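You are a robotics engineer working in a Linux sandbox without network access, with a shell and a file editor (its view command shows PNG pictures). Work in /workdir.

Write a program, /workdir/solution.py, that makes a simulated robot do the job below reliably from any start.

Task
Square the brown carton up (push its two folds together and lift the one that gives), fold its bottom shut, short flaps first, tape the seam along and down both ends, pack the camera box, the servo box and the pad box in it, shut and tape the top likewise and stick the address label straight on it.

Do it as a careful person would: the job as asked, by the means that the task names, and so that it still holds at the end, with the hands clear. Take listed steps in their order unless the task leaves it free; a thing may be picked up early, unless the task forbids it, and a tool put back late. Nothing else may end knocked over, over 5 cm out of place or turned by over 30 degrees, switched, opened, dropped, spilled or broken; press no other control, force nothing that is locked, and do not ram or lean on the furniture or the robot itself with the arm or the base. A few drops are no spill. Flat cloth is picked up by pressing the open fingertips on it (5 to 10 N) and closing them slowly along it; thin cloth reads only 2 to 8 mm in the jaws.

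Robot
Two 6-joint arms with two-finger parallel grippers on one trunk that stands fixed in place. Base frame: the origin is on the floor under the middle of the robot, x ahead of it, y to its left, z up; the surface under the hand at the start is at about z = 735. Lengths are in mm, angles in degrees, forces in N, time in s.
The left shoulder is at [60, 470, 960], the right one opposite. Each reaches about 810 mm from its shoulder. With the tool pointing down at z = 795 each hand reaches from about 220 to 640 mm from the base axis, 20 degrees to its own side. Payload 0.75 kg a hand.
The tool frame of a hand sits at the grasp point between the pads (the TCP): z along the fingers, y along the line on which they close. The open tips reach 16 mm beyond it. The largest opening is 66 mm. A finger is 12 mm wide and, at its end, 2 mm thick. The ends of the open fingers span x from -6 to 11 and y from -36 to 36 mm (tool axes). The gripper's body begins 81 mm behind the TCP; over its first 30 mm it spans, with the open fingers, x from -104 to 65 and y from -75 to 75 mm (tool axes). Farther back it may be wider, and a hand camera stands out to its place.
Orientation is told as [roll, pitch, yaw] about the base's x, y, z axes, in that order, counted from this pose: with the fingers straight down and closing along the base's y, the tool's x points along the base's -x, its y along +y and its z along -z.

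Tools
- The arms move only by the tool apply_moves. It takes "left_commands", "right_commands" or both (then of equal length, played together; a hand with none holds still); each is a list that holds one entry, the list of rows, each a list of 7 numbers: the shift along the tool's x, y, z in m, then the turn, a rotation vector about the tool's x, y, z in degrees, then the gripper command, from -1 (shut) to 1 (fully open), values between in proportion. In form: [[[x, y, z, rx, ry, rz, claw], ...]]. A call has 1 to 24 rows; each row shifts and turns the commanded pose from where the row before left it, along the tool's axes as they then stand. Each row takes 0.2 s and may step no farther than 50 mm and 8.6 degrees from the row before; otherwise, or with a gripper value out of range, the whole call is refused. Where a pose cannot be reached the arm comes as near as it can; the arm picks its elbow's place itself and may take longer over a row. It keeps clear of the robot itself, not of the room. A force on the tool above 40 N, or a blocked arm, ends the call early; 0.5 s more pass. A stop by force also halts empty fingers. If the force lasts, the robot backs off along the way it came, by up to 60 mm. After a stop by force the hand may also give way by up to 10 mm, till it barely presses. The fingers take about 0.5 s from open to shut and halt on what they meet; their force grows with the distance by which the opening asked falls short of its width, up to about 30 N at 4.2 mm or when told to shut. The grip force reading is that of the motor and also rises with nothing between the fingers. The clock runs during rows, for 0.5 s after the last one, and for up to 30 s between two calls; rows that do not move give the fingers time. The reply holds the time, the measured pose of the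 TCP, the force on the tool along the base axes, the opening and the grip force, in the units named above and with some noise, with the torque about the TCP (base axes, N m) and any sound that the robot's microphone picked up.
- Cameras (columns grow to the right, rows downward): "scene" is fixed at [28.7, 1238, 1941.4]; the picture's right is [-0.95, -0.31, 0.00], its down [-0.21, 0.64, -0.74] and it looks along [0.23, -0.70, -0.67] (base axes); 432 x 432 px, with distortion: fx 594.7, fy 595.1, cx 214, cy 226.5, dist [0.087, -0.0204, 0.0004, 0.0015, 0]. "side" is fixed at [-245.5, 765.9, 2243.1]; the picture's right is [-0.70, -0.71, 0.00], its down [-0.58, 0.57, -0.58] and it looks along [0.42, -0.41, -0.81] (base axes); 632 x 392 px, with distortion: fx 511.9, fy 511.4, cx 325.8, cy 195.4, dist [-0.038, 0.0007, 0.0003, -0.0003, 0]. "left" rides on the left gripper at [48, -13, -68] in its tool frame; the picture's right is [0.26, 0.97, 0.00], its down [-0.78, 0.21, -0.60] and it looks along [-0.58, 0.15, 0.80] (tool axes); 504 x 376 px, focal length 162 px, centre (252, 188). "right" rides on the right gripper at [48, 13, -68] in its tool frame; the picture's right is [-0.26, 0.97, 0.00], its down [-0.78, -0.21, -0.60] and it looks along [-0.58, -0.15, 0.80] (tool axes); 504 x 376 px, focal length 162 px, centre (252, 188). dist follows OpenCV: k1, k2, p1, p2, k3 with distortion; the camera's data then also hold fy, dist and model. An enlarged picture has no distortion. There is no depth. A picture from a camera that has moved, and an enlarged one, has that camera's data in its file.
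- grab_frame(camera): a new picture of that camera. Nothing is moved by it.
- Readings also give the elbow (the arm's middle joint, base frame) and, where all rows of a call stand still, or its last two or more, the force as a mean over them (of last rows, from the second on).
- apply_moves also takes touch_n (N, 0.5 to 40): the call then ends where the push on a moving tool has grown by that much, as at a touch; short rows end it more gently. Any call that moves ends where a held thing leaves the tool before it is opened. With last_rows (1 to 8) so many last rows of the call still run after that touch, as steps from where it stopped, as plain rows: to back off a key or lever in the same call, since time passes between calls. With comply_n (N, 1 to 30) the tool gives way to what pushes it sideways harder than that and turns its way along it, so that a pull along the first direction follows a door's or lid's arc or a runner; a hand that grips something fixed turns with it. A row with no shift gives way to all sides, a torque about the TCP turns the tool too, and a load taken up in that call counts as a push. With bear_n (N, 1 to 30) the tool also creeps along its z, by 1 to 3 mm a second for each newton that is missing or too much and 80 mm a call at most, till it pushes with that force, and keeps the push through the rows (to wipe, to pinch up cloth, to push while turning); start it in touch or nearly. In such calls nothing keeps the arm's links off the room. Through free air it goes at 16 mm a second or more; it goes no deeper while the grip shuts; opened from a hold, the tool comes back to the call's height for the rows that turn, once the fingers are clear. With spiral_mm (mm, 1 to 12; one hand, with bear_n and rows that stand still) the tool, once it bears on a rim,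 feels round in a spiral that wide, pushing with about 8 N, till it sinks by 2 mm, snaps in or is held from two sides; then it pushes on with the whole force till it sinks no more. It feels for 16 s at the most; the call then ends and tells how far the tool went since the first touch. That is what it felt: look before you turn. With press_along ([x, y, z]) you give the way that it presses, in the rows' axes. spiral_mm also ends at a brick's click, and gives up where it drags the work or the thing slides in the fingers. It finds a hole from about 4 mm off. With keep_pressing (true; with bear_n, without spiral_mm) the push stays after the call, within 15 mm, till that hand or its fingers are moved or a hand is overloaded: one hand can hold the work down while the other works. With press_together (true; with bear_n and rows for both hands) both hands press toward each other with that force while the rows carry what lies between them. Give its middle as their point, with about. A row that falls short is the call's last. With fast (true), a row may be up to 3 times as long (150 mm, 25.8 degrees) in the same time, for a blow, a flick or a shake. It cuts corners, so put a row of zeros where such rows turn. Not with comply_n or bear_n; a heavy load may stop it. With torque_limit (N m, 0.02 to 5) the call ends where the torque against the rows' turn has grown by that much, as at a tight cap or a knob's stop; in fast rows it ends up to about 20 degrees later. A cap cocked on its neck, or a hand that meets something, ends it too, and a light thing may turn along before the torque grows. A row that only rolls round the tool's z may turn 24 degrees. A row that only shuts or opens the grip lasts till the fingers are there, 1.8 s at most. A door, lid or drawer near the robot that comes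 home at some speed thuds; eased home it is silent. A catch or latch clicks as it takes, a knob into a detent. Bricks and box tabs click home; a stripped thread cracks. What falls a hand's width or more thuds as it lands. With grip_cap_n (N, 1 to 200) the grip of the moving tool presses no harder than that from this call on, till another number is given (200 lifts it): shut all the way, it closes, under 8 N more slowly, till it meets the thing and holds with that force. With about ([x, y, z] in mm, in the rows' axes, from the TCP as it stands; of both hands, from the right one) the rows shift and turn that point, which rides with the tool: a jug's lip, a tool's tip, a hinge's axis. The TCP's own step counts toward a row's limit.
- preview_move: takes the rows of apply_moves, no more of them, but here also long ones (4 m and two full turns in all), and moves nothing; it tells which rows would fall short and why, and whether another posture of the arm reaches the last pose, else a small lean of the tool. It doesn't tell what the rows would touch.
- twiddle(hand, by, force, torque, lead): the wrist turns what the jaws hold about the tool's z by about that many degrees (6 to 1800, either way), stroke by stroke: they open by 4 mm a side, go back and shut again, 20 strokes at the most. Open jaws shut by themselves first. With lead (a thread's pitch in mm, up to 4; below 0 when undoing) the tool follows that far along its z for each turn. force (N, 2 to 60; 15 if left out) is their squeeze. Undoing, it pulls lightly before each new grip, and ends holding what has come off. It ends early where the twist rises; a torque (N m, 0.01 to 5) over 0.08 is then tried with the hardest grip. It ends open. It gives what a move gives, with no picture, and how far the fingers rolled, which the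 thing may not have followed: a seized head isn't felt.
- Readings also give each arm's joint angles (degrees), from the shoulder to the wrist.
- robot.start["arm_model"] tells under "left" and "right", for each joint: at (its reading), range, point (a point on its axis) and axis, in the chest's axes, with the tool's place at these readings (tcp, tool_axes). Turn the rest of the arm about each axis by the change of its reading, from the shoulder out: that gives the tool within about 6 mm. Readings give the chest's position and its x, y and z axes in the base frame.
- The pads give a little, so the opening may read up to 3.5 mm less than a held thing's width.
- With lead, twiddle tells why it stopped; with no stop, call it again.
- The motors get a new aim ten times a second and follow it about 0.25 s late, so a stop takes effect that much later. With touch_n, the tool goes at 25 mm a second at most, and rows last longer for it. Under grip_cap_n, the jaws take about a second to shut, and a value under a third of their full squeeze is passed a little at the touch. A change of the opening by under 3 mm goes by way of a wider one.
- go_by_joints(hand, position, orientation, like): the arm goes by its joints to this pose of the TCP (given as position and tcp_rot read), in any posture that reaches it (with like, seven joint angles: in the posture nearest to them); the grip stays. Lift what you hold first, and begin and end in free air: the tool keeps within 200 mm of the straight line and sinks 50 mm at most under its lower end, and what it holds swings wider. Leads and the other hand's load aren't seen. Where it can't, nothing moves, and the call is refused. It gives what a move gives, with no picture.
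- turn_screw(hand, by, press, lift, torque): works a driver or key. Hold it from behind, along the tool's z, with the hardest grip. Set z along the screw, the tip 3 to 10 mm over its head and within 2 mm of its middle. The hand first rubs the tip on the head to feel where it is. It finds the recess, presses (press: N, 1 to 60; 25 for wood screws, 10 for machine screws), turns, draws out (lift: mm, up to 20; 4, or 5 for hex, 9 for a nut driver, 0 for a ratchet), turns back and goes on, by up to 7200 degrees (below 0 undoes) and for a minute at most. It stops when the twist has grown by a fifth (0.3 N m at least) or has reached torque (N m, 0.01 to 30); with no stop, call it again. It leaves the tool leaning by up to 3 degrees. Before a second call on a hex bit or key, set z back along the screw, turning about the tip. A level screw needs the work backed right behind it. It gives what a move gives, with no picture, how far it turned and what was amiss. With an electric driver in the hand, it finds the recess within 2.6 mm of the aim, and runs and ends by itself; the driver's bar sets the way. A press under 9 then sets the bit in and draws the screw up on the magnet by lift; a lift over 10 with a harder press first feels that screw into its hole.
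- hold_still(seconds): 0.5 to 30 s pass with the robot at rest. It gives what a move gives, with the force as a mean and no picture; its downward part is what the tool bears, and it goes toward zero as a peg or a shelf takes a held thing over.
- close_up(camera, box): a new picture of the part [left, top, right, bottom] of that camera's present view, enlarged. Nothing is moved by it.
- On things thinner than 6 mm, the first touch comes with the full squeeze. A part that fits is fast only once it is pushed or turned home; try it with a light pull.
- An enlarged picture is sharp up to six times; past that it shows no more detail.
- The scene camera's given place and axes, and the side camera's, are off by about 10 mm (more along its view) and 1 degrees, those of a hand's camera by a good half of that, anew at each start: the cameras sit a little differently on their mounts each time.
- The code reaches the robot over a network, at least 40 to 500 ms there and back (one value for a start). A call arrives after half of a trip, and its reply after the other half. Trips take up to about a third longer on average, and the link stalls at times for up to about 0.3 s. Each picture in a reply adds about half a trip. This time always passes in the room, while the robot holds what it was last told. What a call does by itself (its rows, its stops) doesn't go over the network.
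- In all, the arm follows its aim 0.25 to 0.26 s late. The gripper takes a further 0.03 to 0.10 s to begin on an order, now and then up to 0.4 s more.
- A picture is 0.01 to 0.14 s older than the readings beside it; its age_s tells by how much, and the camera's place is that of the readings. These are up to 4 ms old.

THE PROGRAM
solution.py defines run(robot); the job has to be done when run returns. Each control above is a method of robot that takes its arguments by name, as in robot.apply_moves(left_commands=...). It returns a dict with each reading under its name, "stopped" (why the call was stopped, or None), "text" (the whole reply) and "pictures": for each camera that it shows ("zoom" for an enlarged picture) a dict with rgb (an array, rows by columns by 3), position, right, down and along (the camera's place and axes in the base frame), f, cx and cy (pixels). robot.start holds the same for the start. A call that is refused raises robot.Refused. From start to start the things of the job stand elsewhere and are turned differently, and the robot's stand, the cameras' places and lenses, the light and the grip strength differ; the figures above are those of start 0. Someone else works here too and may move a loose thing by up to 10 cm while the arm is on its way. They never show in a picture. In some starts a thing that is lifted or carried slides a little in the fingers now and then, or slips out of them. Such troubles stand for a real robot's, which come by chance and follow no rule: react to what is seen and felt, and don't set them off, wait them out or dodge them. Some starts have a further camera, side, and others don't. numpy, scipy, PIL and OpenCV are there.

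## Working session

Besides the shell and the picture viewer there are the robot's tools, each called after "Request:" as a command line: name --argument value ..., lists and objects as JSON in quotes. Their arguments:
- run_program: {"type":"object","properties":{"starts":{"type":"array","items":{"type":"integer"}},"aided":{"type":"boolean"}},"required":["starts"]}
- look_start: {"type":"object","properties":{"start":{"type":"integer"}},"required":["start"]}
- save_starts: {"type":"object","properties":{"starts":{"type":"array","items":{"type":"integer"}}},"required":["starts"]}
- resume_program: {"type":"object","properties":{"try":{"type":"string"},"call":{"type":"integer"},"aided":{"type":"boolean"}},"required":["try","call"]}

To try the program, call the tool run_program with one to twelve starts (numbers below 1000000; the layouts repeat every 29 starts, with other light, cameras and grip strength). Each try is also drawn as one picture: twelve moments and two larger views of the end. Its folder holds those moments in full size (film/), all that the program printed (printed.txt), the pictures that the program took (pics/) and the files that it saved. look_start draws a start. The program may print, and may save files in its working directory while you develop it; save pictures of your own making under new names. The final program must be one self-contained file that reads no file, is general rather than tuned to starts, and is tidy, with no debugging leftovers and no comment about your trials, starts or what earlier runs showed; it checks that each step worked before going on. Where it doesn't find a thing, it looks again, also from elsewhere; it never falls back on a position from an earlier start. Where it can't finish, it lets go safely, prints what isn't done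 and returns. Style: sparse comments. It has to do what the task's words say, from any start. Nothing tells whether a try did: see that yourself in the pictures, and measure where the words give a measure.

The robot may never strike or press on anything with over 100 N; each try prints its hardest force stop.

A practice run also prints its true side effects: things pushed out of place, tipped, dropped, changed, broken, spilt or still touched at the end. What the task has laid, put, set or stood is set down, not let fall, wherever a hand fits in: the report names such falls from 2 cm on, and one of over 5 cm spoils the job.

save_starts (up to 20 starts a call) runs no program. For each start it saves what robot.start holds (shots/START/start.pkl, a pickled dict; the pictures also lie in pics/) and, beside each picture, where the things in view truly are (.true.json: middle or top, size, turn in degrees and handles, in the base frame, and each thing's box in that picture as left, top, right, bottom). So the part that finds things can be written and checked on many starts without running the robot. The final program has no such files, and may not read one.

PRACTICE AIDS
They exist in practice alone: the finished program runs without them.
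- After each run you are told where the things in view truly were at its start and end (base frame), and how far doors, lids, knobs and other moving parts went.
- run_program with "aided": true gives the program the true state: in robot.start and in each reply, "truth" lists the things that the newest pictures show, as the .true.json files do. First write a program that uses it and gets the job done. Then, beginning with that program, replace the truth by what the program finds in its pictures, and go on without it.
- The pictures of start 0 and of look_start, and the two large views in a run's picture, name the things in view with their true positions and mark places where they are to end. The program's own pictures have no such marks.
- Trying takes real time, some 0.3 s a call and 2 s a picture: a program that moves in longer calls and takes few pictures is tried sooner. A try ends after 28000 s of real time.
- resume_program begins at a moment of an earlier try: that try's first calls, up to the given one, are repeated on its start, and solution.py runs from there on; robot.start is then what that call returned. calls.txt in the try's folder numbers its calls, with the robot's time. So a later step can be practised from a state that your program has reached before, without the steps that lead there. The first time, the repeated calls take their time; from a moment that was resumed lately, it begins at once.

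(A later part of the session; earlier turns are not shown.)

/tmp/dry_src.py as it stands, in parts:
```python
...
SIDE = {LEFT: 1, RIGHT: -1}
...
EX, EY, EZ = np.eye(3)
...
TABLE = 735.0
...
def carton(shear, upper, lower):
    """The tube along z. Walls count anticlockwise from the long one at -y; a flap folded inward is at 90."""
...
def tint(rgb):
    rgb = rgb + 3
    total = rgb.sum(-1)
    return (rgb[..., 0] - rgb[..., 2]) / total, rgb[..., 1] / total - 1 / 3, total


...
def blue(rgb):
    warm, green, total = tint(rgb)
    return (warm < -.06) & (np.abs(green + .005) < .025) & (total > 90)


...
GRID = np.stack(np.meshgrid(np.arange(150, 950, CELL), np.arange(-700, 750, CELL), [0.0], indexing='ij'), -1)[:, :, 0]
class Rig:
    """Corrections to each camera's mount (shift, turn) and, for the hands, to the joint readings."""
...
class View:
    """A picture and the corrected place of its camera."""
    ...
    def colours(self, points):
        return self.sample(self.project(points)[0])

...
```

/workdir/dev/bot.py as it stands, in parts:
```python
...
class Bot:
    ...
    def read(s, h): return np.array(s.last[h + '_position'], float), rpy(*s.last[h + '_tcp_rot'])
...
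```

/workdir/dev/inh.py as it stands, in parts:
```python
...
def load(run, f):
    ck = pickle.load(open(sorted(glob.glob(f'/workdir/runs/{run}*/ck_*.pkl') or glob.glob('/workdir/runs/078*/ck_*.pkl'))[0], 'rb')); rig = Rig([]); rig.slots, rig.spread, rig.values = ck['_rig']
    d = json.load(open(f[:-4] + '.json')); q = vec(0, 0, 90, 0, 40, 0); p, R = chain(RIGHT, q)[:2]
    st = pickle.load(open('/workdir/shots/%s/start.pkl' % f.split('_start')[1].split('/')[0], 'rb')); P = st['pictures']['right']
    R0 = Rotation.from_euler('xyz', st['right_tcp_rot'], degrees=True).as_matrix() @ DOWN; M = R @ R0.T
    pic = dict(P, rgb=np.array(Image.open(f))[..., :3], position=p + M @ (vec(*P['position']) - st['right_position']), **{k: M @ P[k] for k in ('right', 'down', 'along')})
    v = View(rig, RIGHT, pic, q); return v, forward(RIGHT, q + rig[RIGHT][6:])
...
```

```bash
cd /workdir; cat dev/L; ls runs/087_start16/ | head -100; ls runs/087_start16/pics | tail -20; W=220 dev/L 087_start16 300 330 a | cut -c1-220
```

```text
#!/bin/bash
# L run [from-step] [-a]: log without moves
for f in /workdir/runs/$1*/log.txt; do echo "## $f" | sed 's,/workdir/runs/,,'
awk -v s="${2:-0}" -v e="${3:-99}" '/^===== [0-9]/{on=($2>=s && $2<=e)} on' $f | if [ "$4" = a ]; then cat; else grep -v '^     fit' | awk '!/^  \./ || /STOP|REACH/'; fi | cut -c1-${W:-230}
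done
calls.txt
ck_01.pkl
ck_02.pkl
ck_03.pkl
ck_04.pkl
ck_05.pkl
ck_06.pkl
ck_07.pkl
ck_08.pkl
film
film.png
log.txt
pics
printed.txt
solution.py
v0077_cal.jpg
v0081_camera_box.jpg
v0081_label.jpg
v0081_tape_gun.jpg
v0084_pad_box.jpg
v0084_servo_box.jpg
v0089_camera_box.jpg
v0097_camera_box.jpg
v0102_pad_box.jpg
v0110_pad_box.jpg
v0117_carton.jpg
v0128_carton.jpg
v0135_carton.jpg
v0153_lying.jpg
v0175_lying.jpg
v0179_lying.jpg
v0196_carton.jpg
v0218_carton.jpg
v0232_carton.jpg
v0250_carton.jpg
v0254_carton.jpg
v0260_tape_gun.jpg
v0271_inhand.jpg
v0277_inhand.jpg
v0288_inhand.jpg
v0300_inhand.jpg
v0305_inhand.jpg
v0318_carton.jpg
v0326_carton.jpg
v0331_carton.jpg
v0337_tape_gun.jpg
v0348_inhand.jpg
v0354_inhand.jpg
v0365_inhand.jpg
v0376_inhand.jpg
v0381_inhand.jpg
v0394_carton.jpg
v0402_carton.jpg
v0407_carton.jpg
v0413_tape_gun.jpg
v0424_inhand.jpg
v0430_inhand.jpg
v0441_inhand.jpg
v0452_inhand.jpg
v0457_inhand.jpg
v0470_carton.jpg
460_zoom.json
460_zoom.png
472_right.json
472_right.png
478_right.json
478_right.png
490_right.json
490_right.png
501_right.json
501_right.png
507_right.json
507_right.png
517_left.json
517_left.png
518_right.json
518_right.png
519_zoom.json
519_zoom.png
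520_zoom.json
520_zoom.png
## 087_start16/log.txt
```

```bash
cd /workdir; python3 dev/mont.py 1 1600 runs/087_start16/v0318_carton.jpg runs/087_start4/v0350_carton.jpg $(ls runs/087_start6/v03[34]*carton.jpg | tail -1) 2>&1; ls runs/087_start4/v03* runs/087_start6/v03*; cat dev/mont.py
```

```text
runs/087_start4/v0303_inhand.jpg
runs/087_start4/v0309_inhand.jpg
runs/087_start4/v0320_inhand.jpg
runs/087_start4/v0331_inhand.jpg
runs/087_start4/v0336_inhand.jpg
runs/087_start4/v0349_carton.jpg
runs/087_start4/v0357_carton.jpg
runs/087_start4/v0362_carton.jpg
runs/087_start4/v0368_tape_gun.jpg
runs/087_start4/v0379_inhand.jpg
runs/087_start4/v0385_inhand.jpg
runs/087_start4/v0398_inhand.jpg
runs/087_start6/v0300_inhand.jpg
runs/087_start6/v0306_inhand.jpg
runs/087_start6/v0317_inhand.jpg
runs/087_start6/v0329_inhand.jpg
runs/087_start6/v0334_inhand.jpg
runs/087_start6/v0347_carton.jpg
import sys, glob, os
from PIL import Image, ImageDraw
def mont(files, out='/tmp/m.png', cols=3, w=None):
    files=[f for f in files if os.path.exists(f)]
    if not files: Image.new('RGB',(8,8)).save(out); return
    ims=[Image.open(f).convert('RGB') for f in files]
    if w: ims=[i.resize((w,int(i.height*w/i.width)),Image.LANCZOS) for i in ims]
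    W=max(i.width for i in ims)
    rows=[ims[k:k+cols] for k in range(0,len(ims),cols)]
    Hs=[max(i.height for i in r) for r in rows]
    M=Image.new('RGB',(W*min(cols,len(ims)),sum(Hs)))
    for k,i in enumerate(ims):
        x,y=(k%cols)*W,sum(Hs[:k//cols])
        M.paste(i,(x,y)); ImageDraw.Draw(M).text((x+3,y+3),'/'.join(files[k].split('/')[-2:]).replace('.png','')[-28:],fill=(255,255,0))
    M.save(out)
if __name__=='__main__':
    a=sys.argv[1:]
    mont(a[2:],cols=int(a[0]),w=int(a[1]) or None)
```

```bash
cd /workdir; python3 dev/mont.py 1 1800 runs/087_start16/v0318_carton.jpg runs/087_start4/v0349_carton.jpg runs/087_start6/v0347_carton.jpg
```

```text
(no output)
```

View /tmp/m.png

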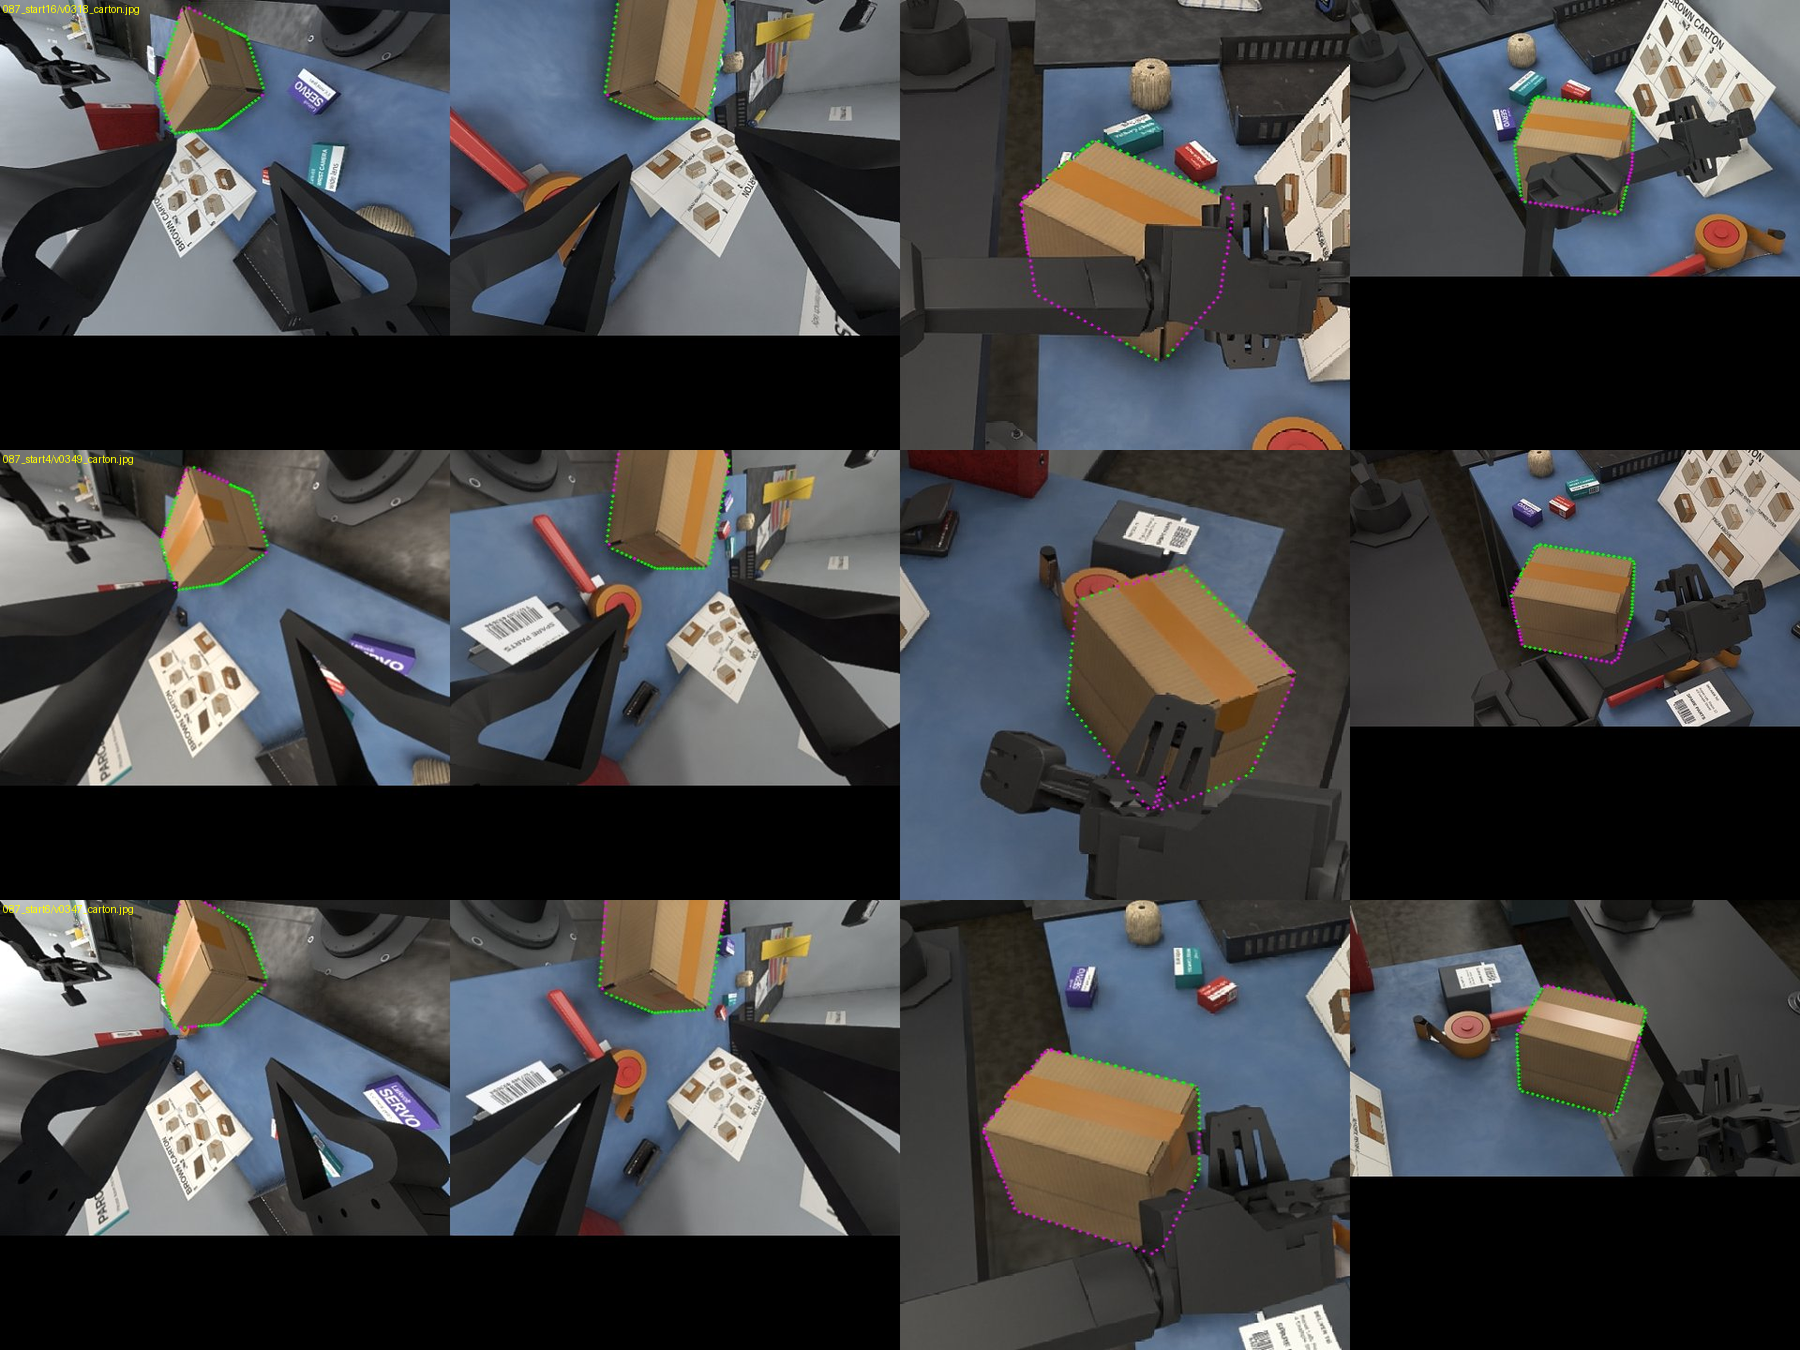

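```bash
cd /workdir; for r in 16:318 4:349 6:347; do n=${r%:*}; c=${r#*:}; grep -nE "^ *($((c-3))|$((c-2))|$((c-1))|$c)\b" runs/087_start$n/calls.txt | cut -c1-150; done; ls runs/087_start16/pics | sed -n 1,400p | grep png | tr '\n' ' '
```

```text
315:315 479.5 s grab_frame
316:316 479.6 s grab_frame
317:317 479.8 s close_up
318:318 479.9 s close_up
346:346 577.6 s grab_frame
347:347 577.9 s grab_frame
348:348 578.3 s close_up
349:349 578.6 s close_up
344:344 677.2 s grab_frame
345:345 677.8 s grab_frame
346:346 678.5 s close_up
347:347 679.2 s close_up
000_left.png 000_right.png 000_scene.png 000_side.png 003_left.png 004_right.png 005_zoom.png 006_zoom.png 007_left.png 008_right.png 009_zoom.png 010_zoom.png 013_left.png 015_left.png 017_left.png 020_left.png 022_left.png 024_left.png 027_left.png 030_left.png 037_left.png 039_left.png 041_left.png 044_left.png 049_right.png 051_right.png 053_right.png 056_right.png 059_right.png 062_right.png 069_right.png 072_right.png 074_right.png 076_right.png 079_right.png 084_right.png 088_left.png 089_right.png 090_zoom.png 091_zoom.png 092_left.png 093_right.png 094_zoom.png 095_zoom.png 096_left.png 098_zoom.png 099_zoom.png 103_left.png 104_zoom.png 105_zoom.png 112_left.png 113_zoom.png 114_zoom.png 118_left.png 119_zoom.png 120_zoom.png 127_left.png 128_zoom.png 129_zoom.png 135_left.png 136_zoom.png 137_zoom.png 148_left.png 149_zoom.png 150_zoom.png 156_left.png 157_zoom.png 158_zoom.png 162_left.png 163_right.png 164_zoom.png 165_zoom.png 176_left.png 177_right.png 178_zoom.png 179_zoom.png 201_left.png 202_right.png 203_zoom.png 204_zoom.png 205_left.png 207_right.png 208_zoom.png 209_zoom.png 224_left.png 225_right.png 226_zoom.png 227_zoom.png 249_left.png 250_right.png 251_zoom.png 252_zoom.png 264_left.png 265_right.png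 266_zoom.png 267_zoom.png 284_left.png 285_right.png 286_zoom.png 287_zoom.png 288_left.png 289_right.png 290_zoom.png 291_zoom.png 295_right.png 296_zoom.png 297_zoom.png 310_right.png 316_right.png 328_right.png 341_right.png 347_right.png 357_left.png 358_right.png 359_zoom.png 360_zoom.png 365_left.png 366_right.png 367_zoom.png 368_zoom.png 371_left.png 372_right.png 373_zoom.png 374_zoom.png 378_right.png 379_zoom.png 380_zoom.png 392_right.png 398_right.png 410_right.png 421_right.png 427_right.png 437_left.png 438_right.png 439_zoom.png 440_zoom.png 446_left.png 447_right.png 448_zoom.png 449_zoom.png 451_left.png 452_right.png 453_zoom.png 454_zoom.png 458_right.png 459_zoom.png 460_zoom.png 472_right.png 478_right.png 490_right.png 501_right.png 507_right.png 517_left.png 518_right.png 519_zoom.png 520_zoom.png 
```

```bash
cd /workdir; python3 - <<'E'
from PIL import Image
import glob, numpy as np
def nth(run, k):
    import re
    calls=[l.split() for l in open(f'runs/{run}/calls.txt')]
    pics=sorted(glob.glob(f'runs/{run}/pics/*.png'))[4:]
    idx=[int(c[0]) for c in calls if len(c)>3 and c[3] in('grab_frame','close_up')]
    return pics[idx.index(k)]
fs=[nth('087_start16',316),nth('087_start4',347),nth('087_start6',345),nth('087_start9',[int(f[-15:-11]) for f in sorted(glob.glob('runs/087_start9/v03*carton.jpg'))][2]-2)]
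print(fs)
M=Image.new('RGB',(1800,1300))
for i,f in enumerate(fs):
    im=Image.open(f).crop((150,20,330,150)).resize((900,650),Image.BICUBIC)
    im=Image.fromarray(np.clip(np.array(im)*1.6,0,255).astype('u1'))
    M.paste(im,((i%2)*900,(i//2)*650))
M.save('/tmp/m.png')
E
```

```text
['runs/087_start16/pics/358_right.png', 'runs/087_start4/pics/393_right.png', 'runs/087_start6/pics/394_right.png', 'runs/087_start9/pics/412_right.png']
```

View /tmp/m.png

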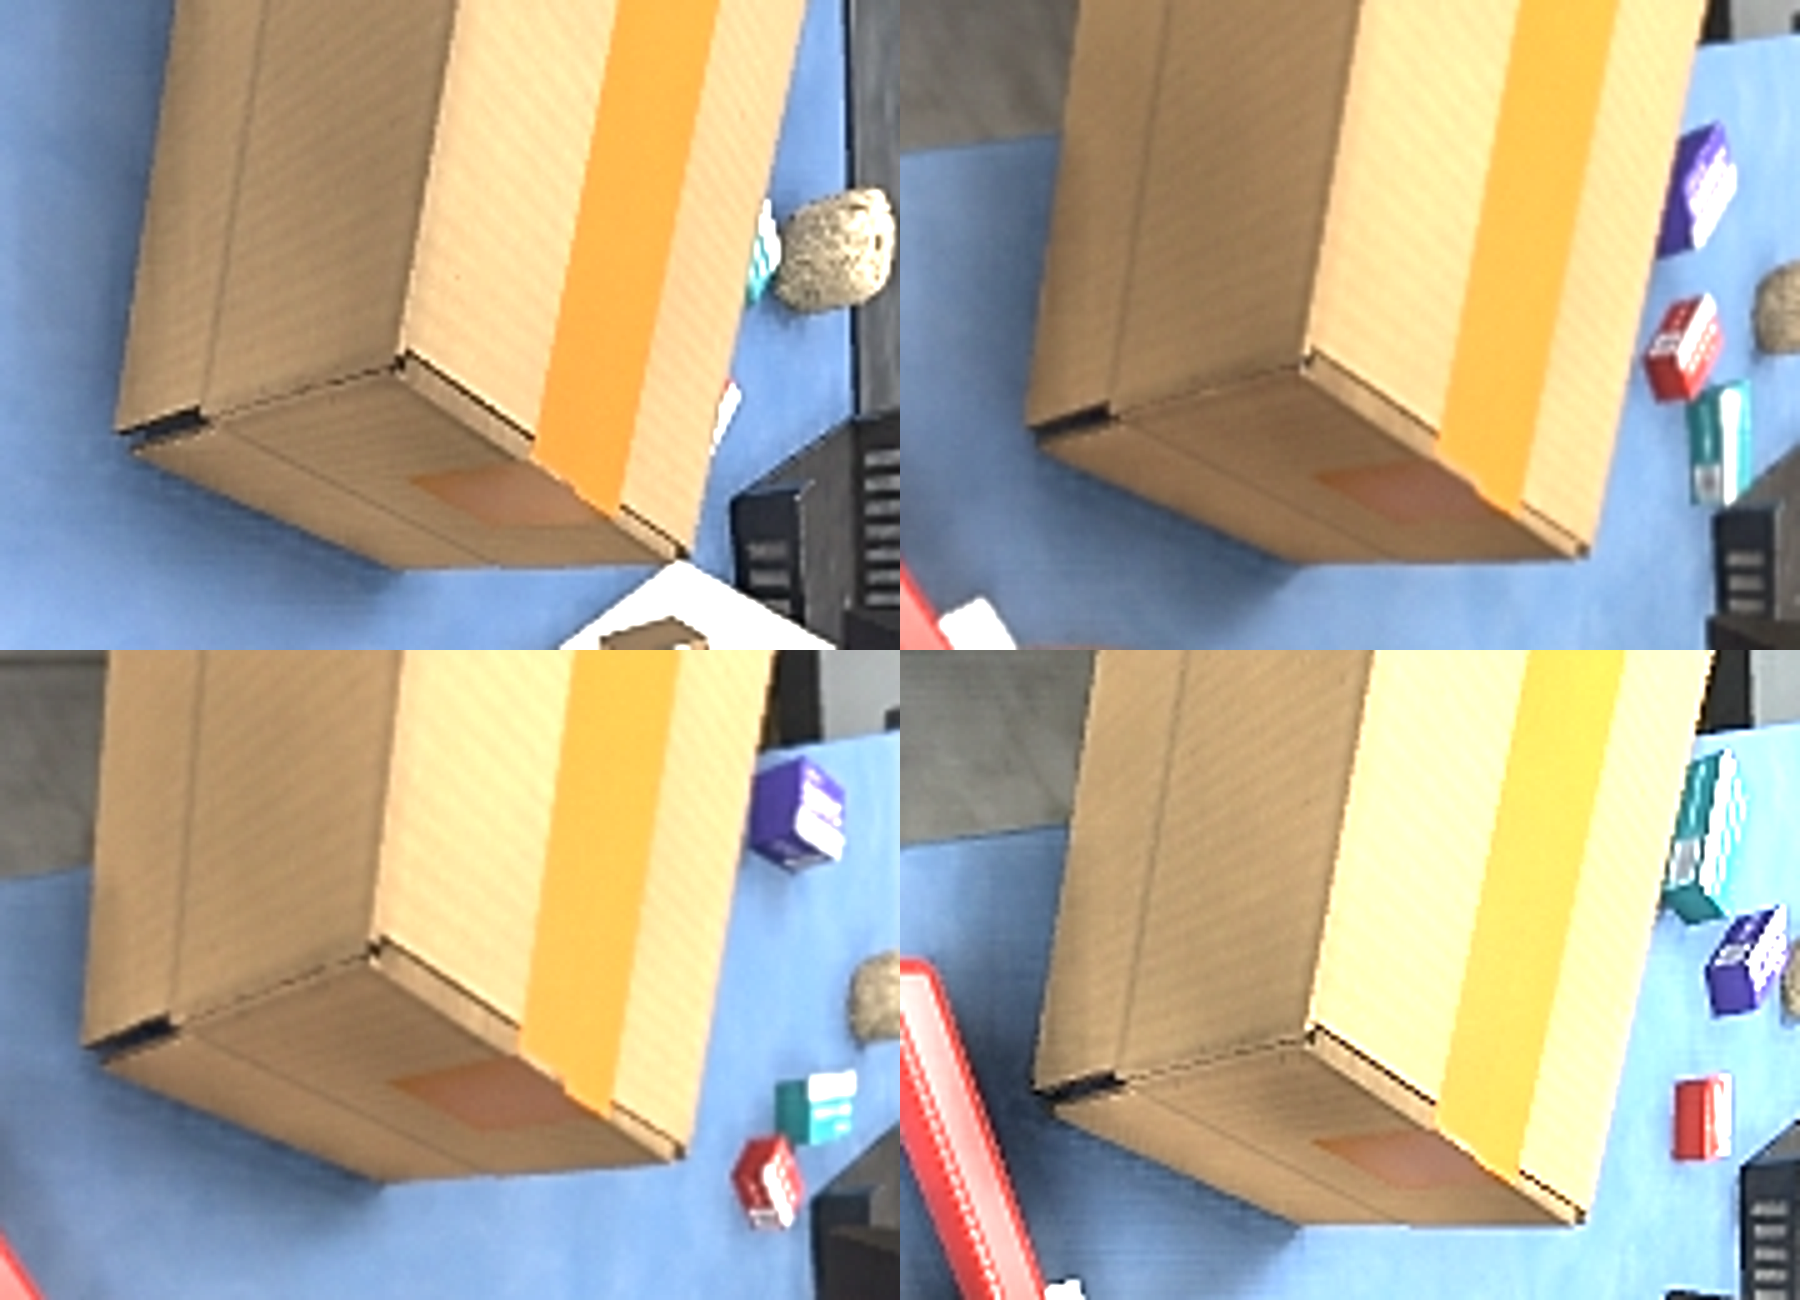

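```bash
cd /workdir; python3 - <<'E'
from PIL import Image
import numpy as np
fs=['runs/087_start16/pics/358_right.png', 'runs/087_start4/pics/393_right.png', 'runs/087_start6/pics/394_right.png', 'runs/087_start9/pics/412_right.png']
pts=[[(500,490),(380,430),(590,540)],[(510,490),(390,430),(600,540)],[(490,440),(370,370),(600,485)],[(500,505),(400,440),(600,555)]]
for f,P in zip(fs,pts):
    im=np.array(Image.open(f).convert('RGB')).astype(float)
    o=[]
    for x,y in P:
        u,v=150+x//5,20+y//5; c=im[v-1:v+2,u-1:u+2].reshape(-1,3).mean(0); o.append((c.round(), round((c[0]-c[1])/(c[0]+c[1]),3)))
    print(o)
E
python3 dev/mont.py 2 900 runs/087_start6/pics/00[3-6]*.png runs/087_start8/pics/00[3-6]*.png
```

```text
[(array([103.,  74.,  55.]), np.float64(0.163)), (array([93., 75., 55.]), np.float64(0.108)), (array([100.,  80.,  58.]), np.float64(0.112))]
[(array([92., 64., 50.]), np.float64(0.183)), (array([80., 60., 42.]), np.float64(0.143)), (array([83., 64., 45.]), np.float64(0.129))]
[(array([98., 68., 50.]), np.float64(0.181)), (array([91., 71., 51.]), np.float64(0.123)), (array([91., 73., 53.]), np.float64(0.109))]
[(array([113.,  82.,  66.]), np.float64(0.156)), (array([96., 77., 55.]), np.float64(0.109)), (array([100.,  80.,  58.]), np.float64(0.108))]
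```

View /tmp/m.png

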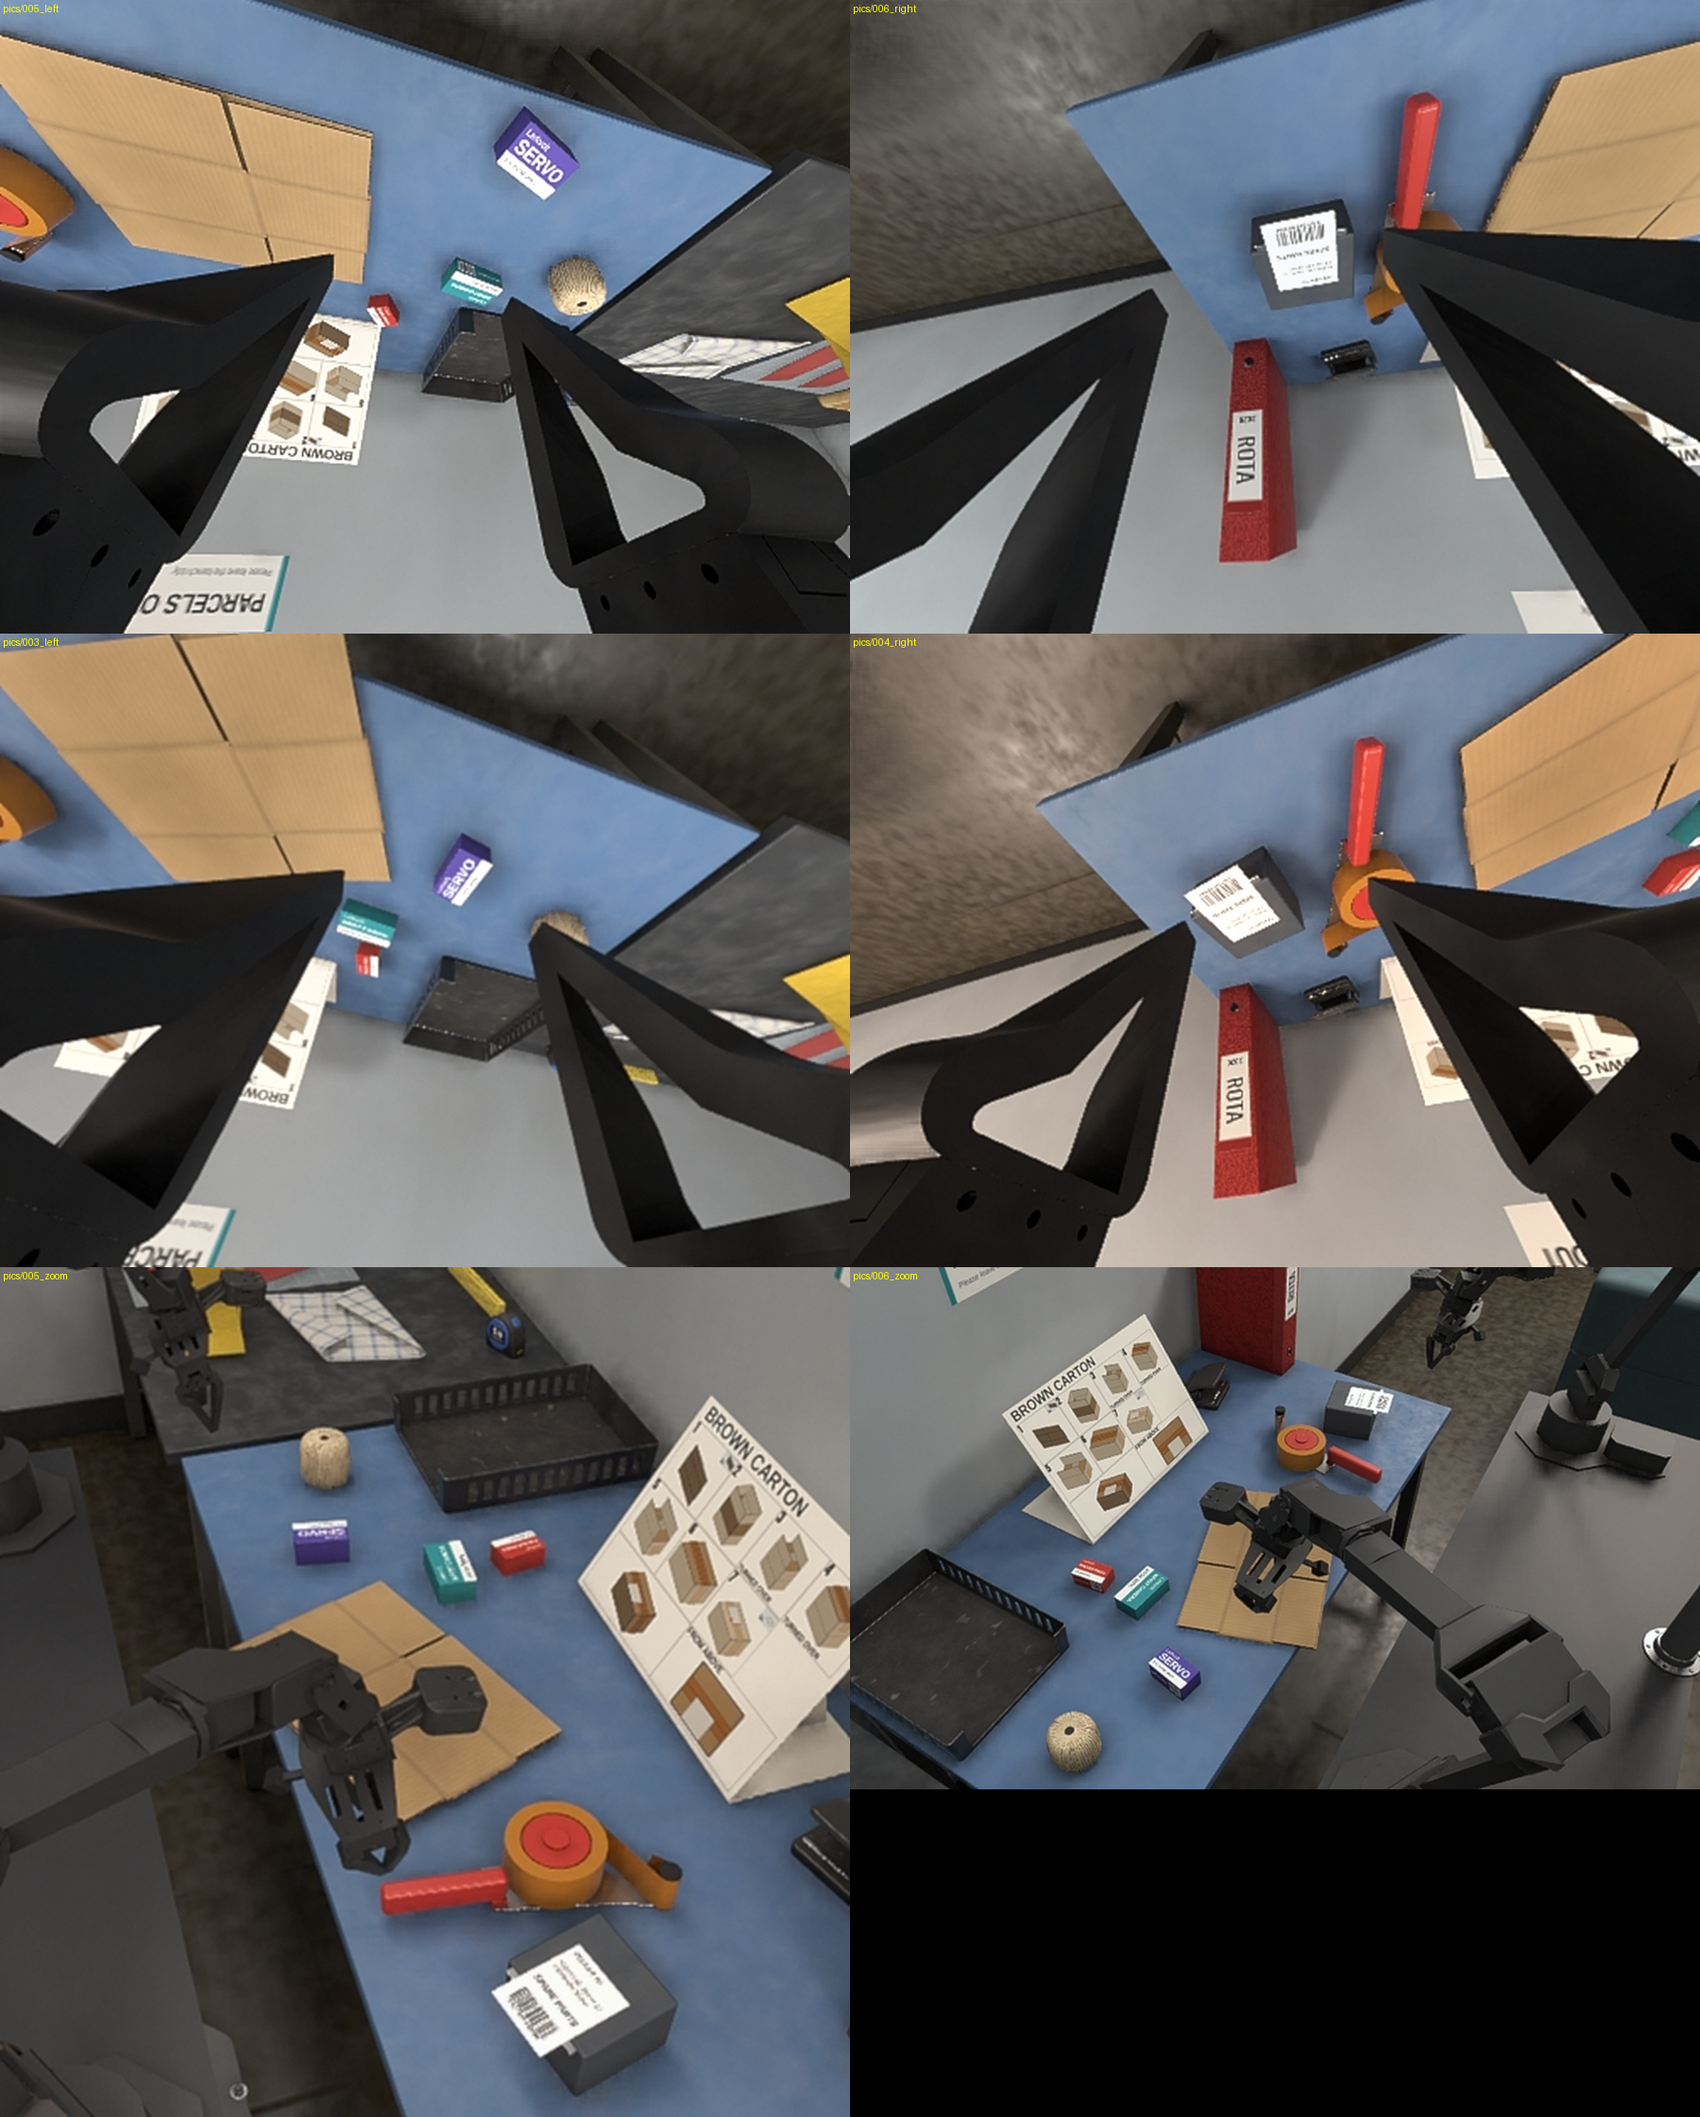

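```bash
cd /workdir; cat > /tmp/votes.py <<'E'
import glob, json, sys
src = ''.join(open(f).read() for f in sorted(glob.glob('/workdir/dev/src/[a-f]_*.py'))); exec(src)
from PIL import Image
rows=[]
for n in (1,5,6,8,4,9):
    V=[]
    for f in sorted(glob.glob(f'/workdir/runs/087_start{n}/pics/*.png'))[8:44]:
        d=json.load(open(f[:-4]+'.json')); cam=f.split('_')[-1][:-4]
        if n==1 and not V: print(d)
        d=d.get('camera_data',d)
        pic=dict(d, rgb=np.array(Image.open(f).convert('RGB')))
        V.append(View(Rig(['x']),'x',pic)); V[-1].cam=cam
    table=GRID+TABLE*EZ
    C=[v.colours(table) for v in V]
    votes=sum(blue(c)*(1 if v.cam in SIDE else 2) for c,v in zip(C,V))
    v2=sum(blue(c)*(c.sum(-1)>170)*(tint(c)[0]<-.1)*(1 if v.cam in SIDE else 2) for c,v in zip(C,V))
    ahead = np.abs(GRID[0, :, 1]) < 450
    print(n,[int(x) for x in np.median(votes[:60:3,ahead],axis=1)],[int(x) for x in np.median(v2[:60:3,ahead],axis=1)])
    f=lambda v: cv2.applyColorMap(np.clip(np.where(v<2,0,60+v*6),0,255).astype('u1'),cv2.COLORMAP_VIRIDIS)[...,::-1]
    rows.append(np.hstack([f(votes),f(v2)]))
Image.fromarray(np.hstack([np.vstack(rows[:3]),np.vstack(rows[3:])])).resize((1740,720),Image.NEAREST).save('/tmp/m.png')
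E
cat runs/087_start1/pics/0[1]*left.json | head -c 700; python3 /tmp/votes.py
```

```text
{"position": [301.8, 226.1, 1076.3], "right": [-0.6306, 0.7237, -0.2802], "down": [0.4572, 0.6382, 0.6195], "along": [0.6272, 0.2625, -0.7333], "f": 161.6, "cx": 252.0, "cy": 188.0, "age_s": 0.034}{"position": [342.9, 98.6, 1061.4], "right": [-0.474, 0.8769, -0.0793], "down": [0.6168, 0.3951, 0.6807], "along": [0.6283, 0.2738, -0.7282], "f": 161.6, "cx": 252.0, "cy": 188.0, "age_s": 0.051}{"position": [469.6, 335.9, 1064.1], "right": [-0.9541, -0.0229, 0.2986], "down": [-0.0374, 0.9984, -0.0426], "along": [-0.2972, -0.0518, -0.9534], "f": 161.6, "cx": 252.0, "cy": 188.0, "age_s": 0.043}{'position': [276.1, 326.8, 1072.5], 'right': [-0.247, 0.9671, -0.0618], 'down': [0.5961, 0.202, 0.7771], 'along': [0.764, 0.1551, -0.6263], 'f': 161.6, 'cx': 252.0, 'cy': 188.0, 'age_s': 0.042}
1 [1, 1, 0, 1, 3, 9, 16, 18, 19, 14, 13, 12, 11, 9, 8, 5, 5, 2, 1, 1] [0, 0, 0, 0, 1, 8, 13, 16, 17, 9, 8, 9, 8, 7, 6, 4, 2, 0, 0, 0]
5 [0, 0, 1, 2, 4, 7, 16, 22, 23, 21, 19, 18, 8, 6, 4, 4, 5, 6, 7, 8] [0, 0, 0, 1, 3, 4, 12, 19, 19, 18, 17, 10, 7, 3, 2, 2, 3, 5, 6, 7]
6 [0, 0, 1, 1, 1, 1, 1, 1, 1, 1, 1, 1, 7, 12, 23, 27, 29, 27, 14, 11] [0, 0, 0, 0, 0, 0, 0, 0, 0, 0, 0, 0, 5, 8, 20, 22, 24, 24, 12, 6]
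8 [1, 1, 1, 1, 0, 1, 0, 0, 0, 0, 1, 7, 7, 12, 15, 14, 13, 12, 11, 11] [0, 0, 0, 0, 0, 0, 0, 0, 0, 0, 0, 0, 5, 4, 6, 4, 3, 3, 4, 3]
4 [0, 0, 0, 0, 0, 0, 0, 0, 0, 0, 0, 2, 12, 16, 20, 21, 23, 16, 13, 13] [0, 0, 0, 0, 0, 0, 0, 0, 0, 0, 0, 0, 7, 12, 15, 17, 17, 14, 11, 11]
9 [0, 0, 0, 0, 0, 0, 0, 0, 0, 0, 0, 1, 4, 13, 20, 19, 11, 9, 6, 6] [0, 0, 0, 0, 0, 0, 0, 0, 0, 0, 0, 0, 0, 10, 11, 15, 7, 6, 3, 3]
```

```bash
cd /workdir; W=230 dev/L 087_start10 2 3 a | tail -62 | head -48; ls runs/087_start10/film; for n in 4 5 6 8 9 16; do W=200 dev/L 087_start$n 2 3 | grep -E "plan_flat|lying" | tail -3; done
```

```text
   plan_flat  (379 193 -90.4)
   plan_box camera box (451 483 53.9)
   plan_box servo box (334 441 123.1)
   plan_box pad box (536 377 101.9)
  . 135 188s a  l [ 330  320 1040] e[-2.   0.8  1.5] r0.4 F[ 2  0 -1] o0.0   
  . 136 189s g  l [382 328 806] e[-0.7  0.1  0.8] r0.4 F[1 0 2] o0.0   
  . 137 191s a  r [ 330 -320 1040] e[-2.8 -0.   1.2] r0.4 F[ 2 -1  1] o0.3   
  . 138 193s g  r [377 -98 808] e[ 0.2 -0.7 -1.1] r0.2 F[-3 -3  2] o0.3   
     fit [378.5 193.3 -90.4] [64 71 59]
   find carton (378 193 -90.4) TRUE [379.0, 190.0, 737.0] -91.0 tilt 0 lW=2
  . 142 196s a  l [382 328 761] e[-2.2 -0.2  0.2] r0.4 F[-2  0  2] o0.0 r [377 -98 763] e[-0.5  1.   0.2] r0.6 F[-2 -2  2] o0.3   
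  . 143 201s a  l [382 303 751] e[5.3 6.4 0.1] r0.9 F[-5 13  6] o0.0 r [377 -58 806] e[ 6.5 -9.7 -2.3] r1.1 F[ -1 -12   0] o0.3   
     fit [380.8 191.9 -90.4  21.2] [37 23 41 76]
  . 148 206s a  l [382 317 778] e[-1.   1.2 -0.8] r0.3 F[-1  0  1] o0.0 r [378  73 891] e[4.5 0.2 8.1] r1.1 F[-2 -5  7] o0.3   
  . 150 215s a  l [382 327 756] e[0.7 0.  3.1] r0.5 F[ 4 -2 -2] o0.0 r [377 -47 827] e[ 1.  -0.3 -1.8] r0.3 F[2 1 1] o0.3   
  . 151 216s a  l [382 328 806] e[ 2.5 -0.4  2.1] r0.3 F[-1  0 -3] o0.0 r [377 -97 827] e[ 2.1 -0.   1. ] r0.5 F[ 4  3 -2] o0.3   
  . 152 218s g  l [ 330  320 1040] e[ 0.5 -0.2  1.3] r0.3 F[ 0 -1 -2] o0.0   
  . 153 220s a  l [ 330  320 1040] e[-0.2 -0.2  2.9] r0.3 F[ 0 -1 -2] o65.9   
  . 154 221s g  r [ 330 -320 1040] e[-0.5  0.6  1.1] r0.4 F[4 0 1] o0.3   
  . 155 223s a  r [ 330 -320 1040] e[-2.2  0.4  1.4] r0.4 F[2 1 0] o65.9   
     fit [378.7 202.7 -90.6  35.5] [83 77 52 82]
     fit [378.8 202.7 -90.6  35.4] [83 77 51 83]
     fit [378.2 202.1 -90.5  34.1] [83 78 47 76]
   lying (379 203 -90.6) 35.5 TRUE [378.0, 200.0, 737.0] -91.0 tilt 0 lW=34
  . 160 228s a  l [ 330  320 1040] e[0.9 0.4 5.3] r0.6 F[ 1  0 -1] o0.0   
  . 161 230s g  l [383 339 801] e[-0.8 -0.3  0.1] r0.4 F[1 0 2] o0.0   
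  . 162 232s a  r [ 330 -320 1040] e[-2.6  0.1  1.7] r0.4 F[ 0  0 -1] o24.1   
  . 163 234s g  r [379 -63 856] e[-0.1 -0.2  0.2] r0.1 F[-3 -3  2] o24.1   
  . 164 235s a  l [383 339 751] e[-0.7 -0.5 -1.2] r0.4 F[-2  0  3] o0.0 r [379 -63 836] e[-0.2  0.8 -0.2] r0.2 F[-2 -3  2] o24.1   
  . 165 240s a  l [382 325 779] e[ 0.3 -0.4 -6.8] r2.8 F[ 1  2 -2] o0.0 r [380  92 895] e[  4.3 -34.5  -4.6] r7.0 F[0 1 3] o25.8  STOP stopped in row 20 (right hand): the force on the tool passed its limit at 40 N (the readings ar
   TROUBLE stopped in row 20 (right hand): the force on the tool passed its limit at 40 N (the readings are from after the stop); the commanded pose is now the measured one ['square:1489', 'bend_past_square:1468', 'go:724']
  . 166 242s a  l [383 340 836] e[  5.   -5.9 -20.3] r1.0 F[0 3 2] o0.0  STOP stopped in row 5 (right hand): the held thing left the tool; the commanded pose is now the measured one 
  . 167 243s g  l [ 330  320 1040] e[0.1 0.2 0.9] r0.1 F[ 0 -1 -2] o0.0   
  . 168 246s a  l [ 330  320 1040] e[-0.1  1.4  2.1] r0.2 F[ 0 -1 -3] o65.8   
  . 169 247s a  r [385  37 951] e[ 1.1 -0.6 17. ] r1.8 F[ 3  3 -2] o23.8   
  . 170 249s g  r [ 330 -320 1040] e[0.3 0.3 1.3] r0.4 F[4 0 1] o23.8   
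  . 171 251s a  r [ 330 -320 1040] e[-1.4 -0.6  1.3] r0.2 F[4 0 0] o65.6   
  . 172 253s a  l [ 330  320 1040] e[0.3 1.7 3.7] r0.3 F[ 1  1 -2] o0.0   
  . 173 254s g  l [383 339 801] e[-0.1 -0.5  1.3] r0.3 F[2 0 2] o0.0   
  . 174 256s a  r [ 330 -320 1040] e[-1.9 -0.9  0.8] r0.3 F[3 0 0] o23.5   
  . 175 258s g  r [379 -63 856] e[-0.1 -0.  -0.1] r0.2 F[-2 -2  2] o23.5   
  . 176 260s a  l [383 339 751] e[ 6.8 -7.3 37.8] r2.5 F[ 2 -1  2] o0.0 r [379 -63 836] e[-1.4  0.8  3.6] r0.4 F[ 1  1 -1] o23.5  STOP stopped in row 4 (left hand): the force on the tool passed its limit at 46 N (the readings are 
   TROUBLE stopped in row 4 (left hand): the force on the tool passed its limit at 46 N (the readings are from after the stop); the commanded pose is now the measured one ['square:1489', 'bend_past_square:1467', 'go:724']
  . 177 262s a  l [389 343 856] e[1.4 1.  3.8] r0.7 F[-1 -1 -3] o0.0   
  . 178 263s g  l [ 330  320 1040] e[ 0.  -0.   0.5] r0.2 F[ 4 -1  1] o0.0   
  . 179 265s a  l [ 330  320 1040] e[-1.3 -0.2  2. ] r0.6 F[ 3  0 -1] o66.0   
  . 180 267s a  r [377 -86 892] e[ 2.4 -0.2 14.6] r1.9 F[ 3  3 -2] o23.5   
  . 181 269s g  r [ 330 -320 1040] e[-0.3  0.1  1.6] r0.1 F[4 1 0] o23.5   
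00_0s.png
01_19s.png
02_37s.png
03_55s.png
04_73s.png
05_91s.png
06_124s.png
07_150s.png
08_177s.png
09_215s.png
10_254s.png
11_291s.png
   plan_flat  (459 193 -91.0)
   lying (461 203 -91.0) 40.3 TRUE [462.0, 193.0, 737.0] -92.0 tilt 0 lW=40
   lying (463 204 -90.5) 91.1 TRUE [464.0, 196.0, 737.0] -91.0 tilt 0 lW=92
   plan_flat  (374 132 -89.8)
   lying (372 141 -89.6) 34.4 TRUE [374.0, 140.0, 737.0] -89.0 tilt 0 lW=34
   lying (370 140 -88.9) 91.7 TRUE [372.0, 137.0, 737.0] -89.0 tilt 0 lW=92
   plan_flat  (472 178 -89.9)
   lying (470 180 -89.3) 43.5 TRUE [467.0, 182.0, 737.0] -89.0 tilt 0 lW=43
   lying (472 179 -88.9) 92.0 TRUE [470.0, 180.0, 737.0] -88.0 tilt 0 lW=92
   plan_flat  (472 176 -90.5)
   lying (472 184 -90.4) 30.9 TRUE [466.0, 184.0, 737.0] -90.0 tilt 0 lW=31
   lying (477 179 -91.1) 91.3 TRUE [471.0, 178.0, 737.0] -91.0 tilt 0 lW=92
   plan_flat  (438 222 -90.2)
   lying (438 230 -90.4) 39.0 TRUE [428.0, 230.0, 737.0] -90.0 tilt 0 lW=38
   lying (437 229 -89.4) 91.8 TRUE [428.0, 229.0, 737.0] -89.0 tilt 0 lW=92
   plan_flat  (456 58 -90.1)
   lying (456 70 -90.1) 30.8 TRUE [454.0, 69.0, 737.0] -90.0 tilt 0 lW=30
   lying (458 75 -89.2) 90.7 TRUE [457.0, 73.0, 737.0] -89.0 tilt 0 lW=91
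```

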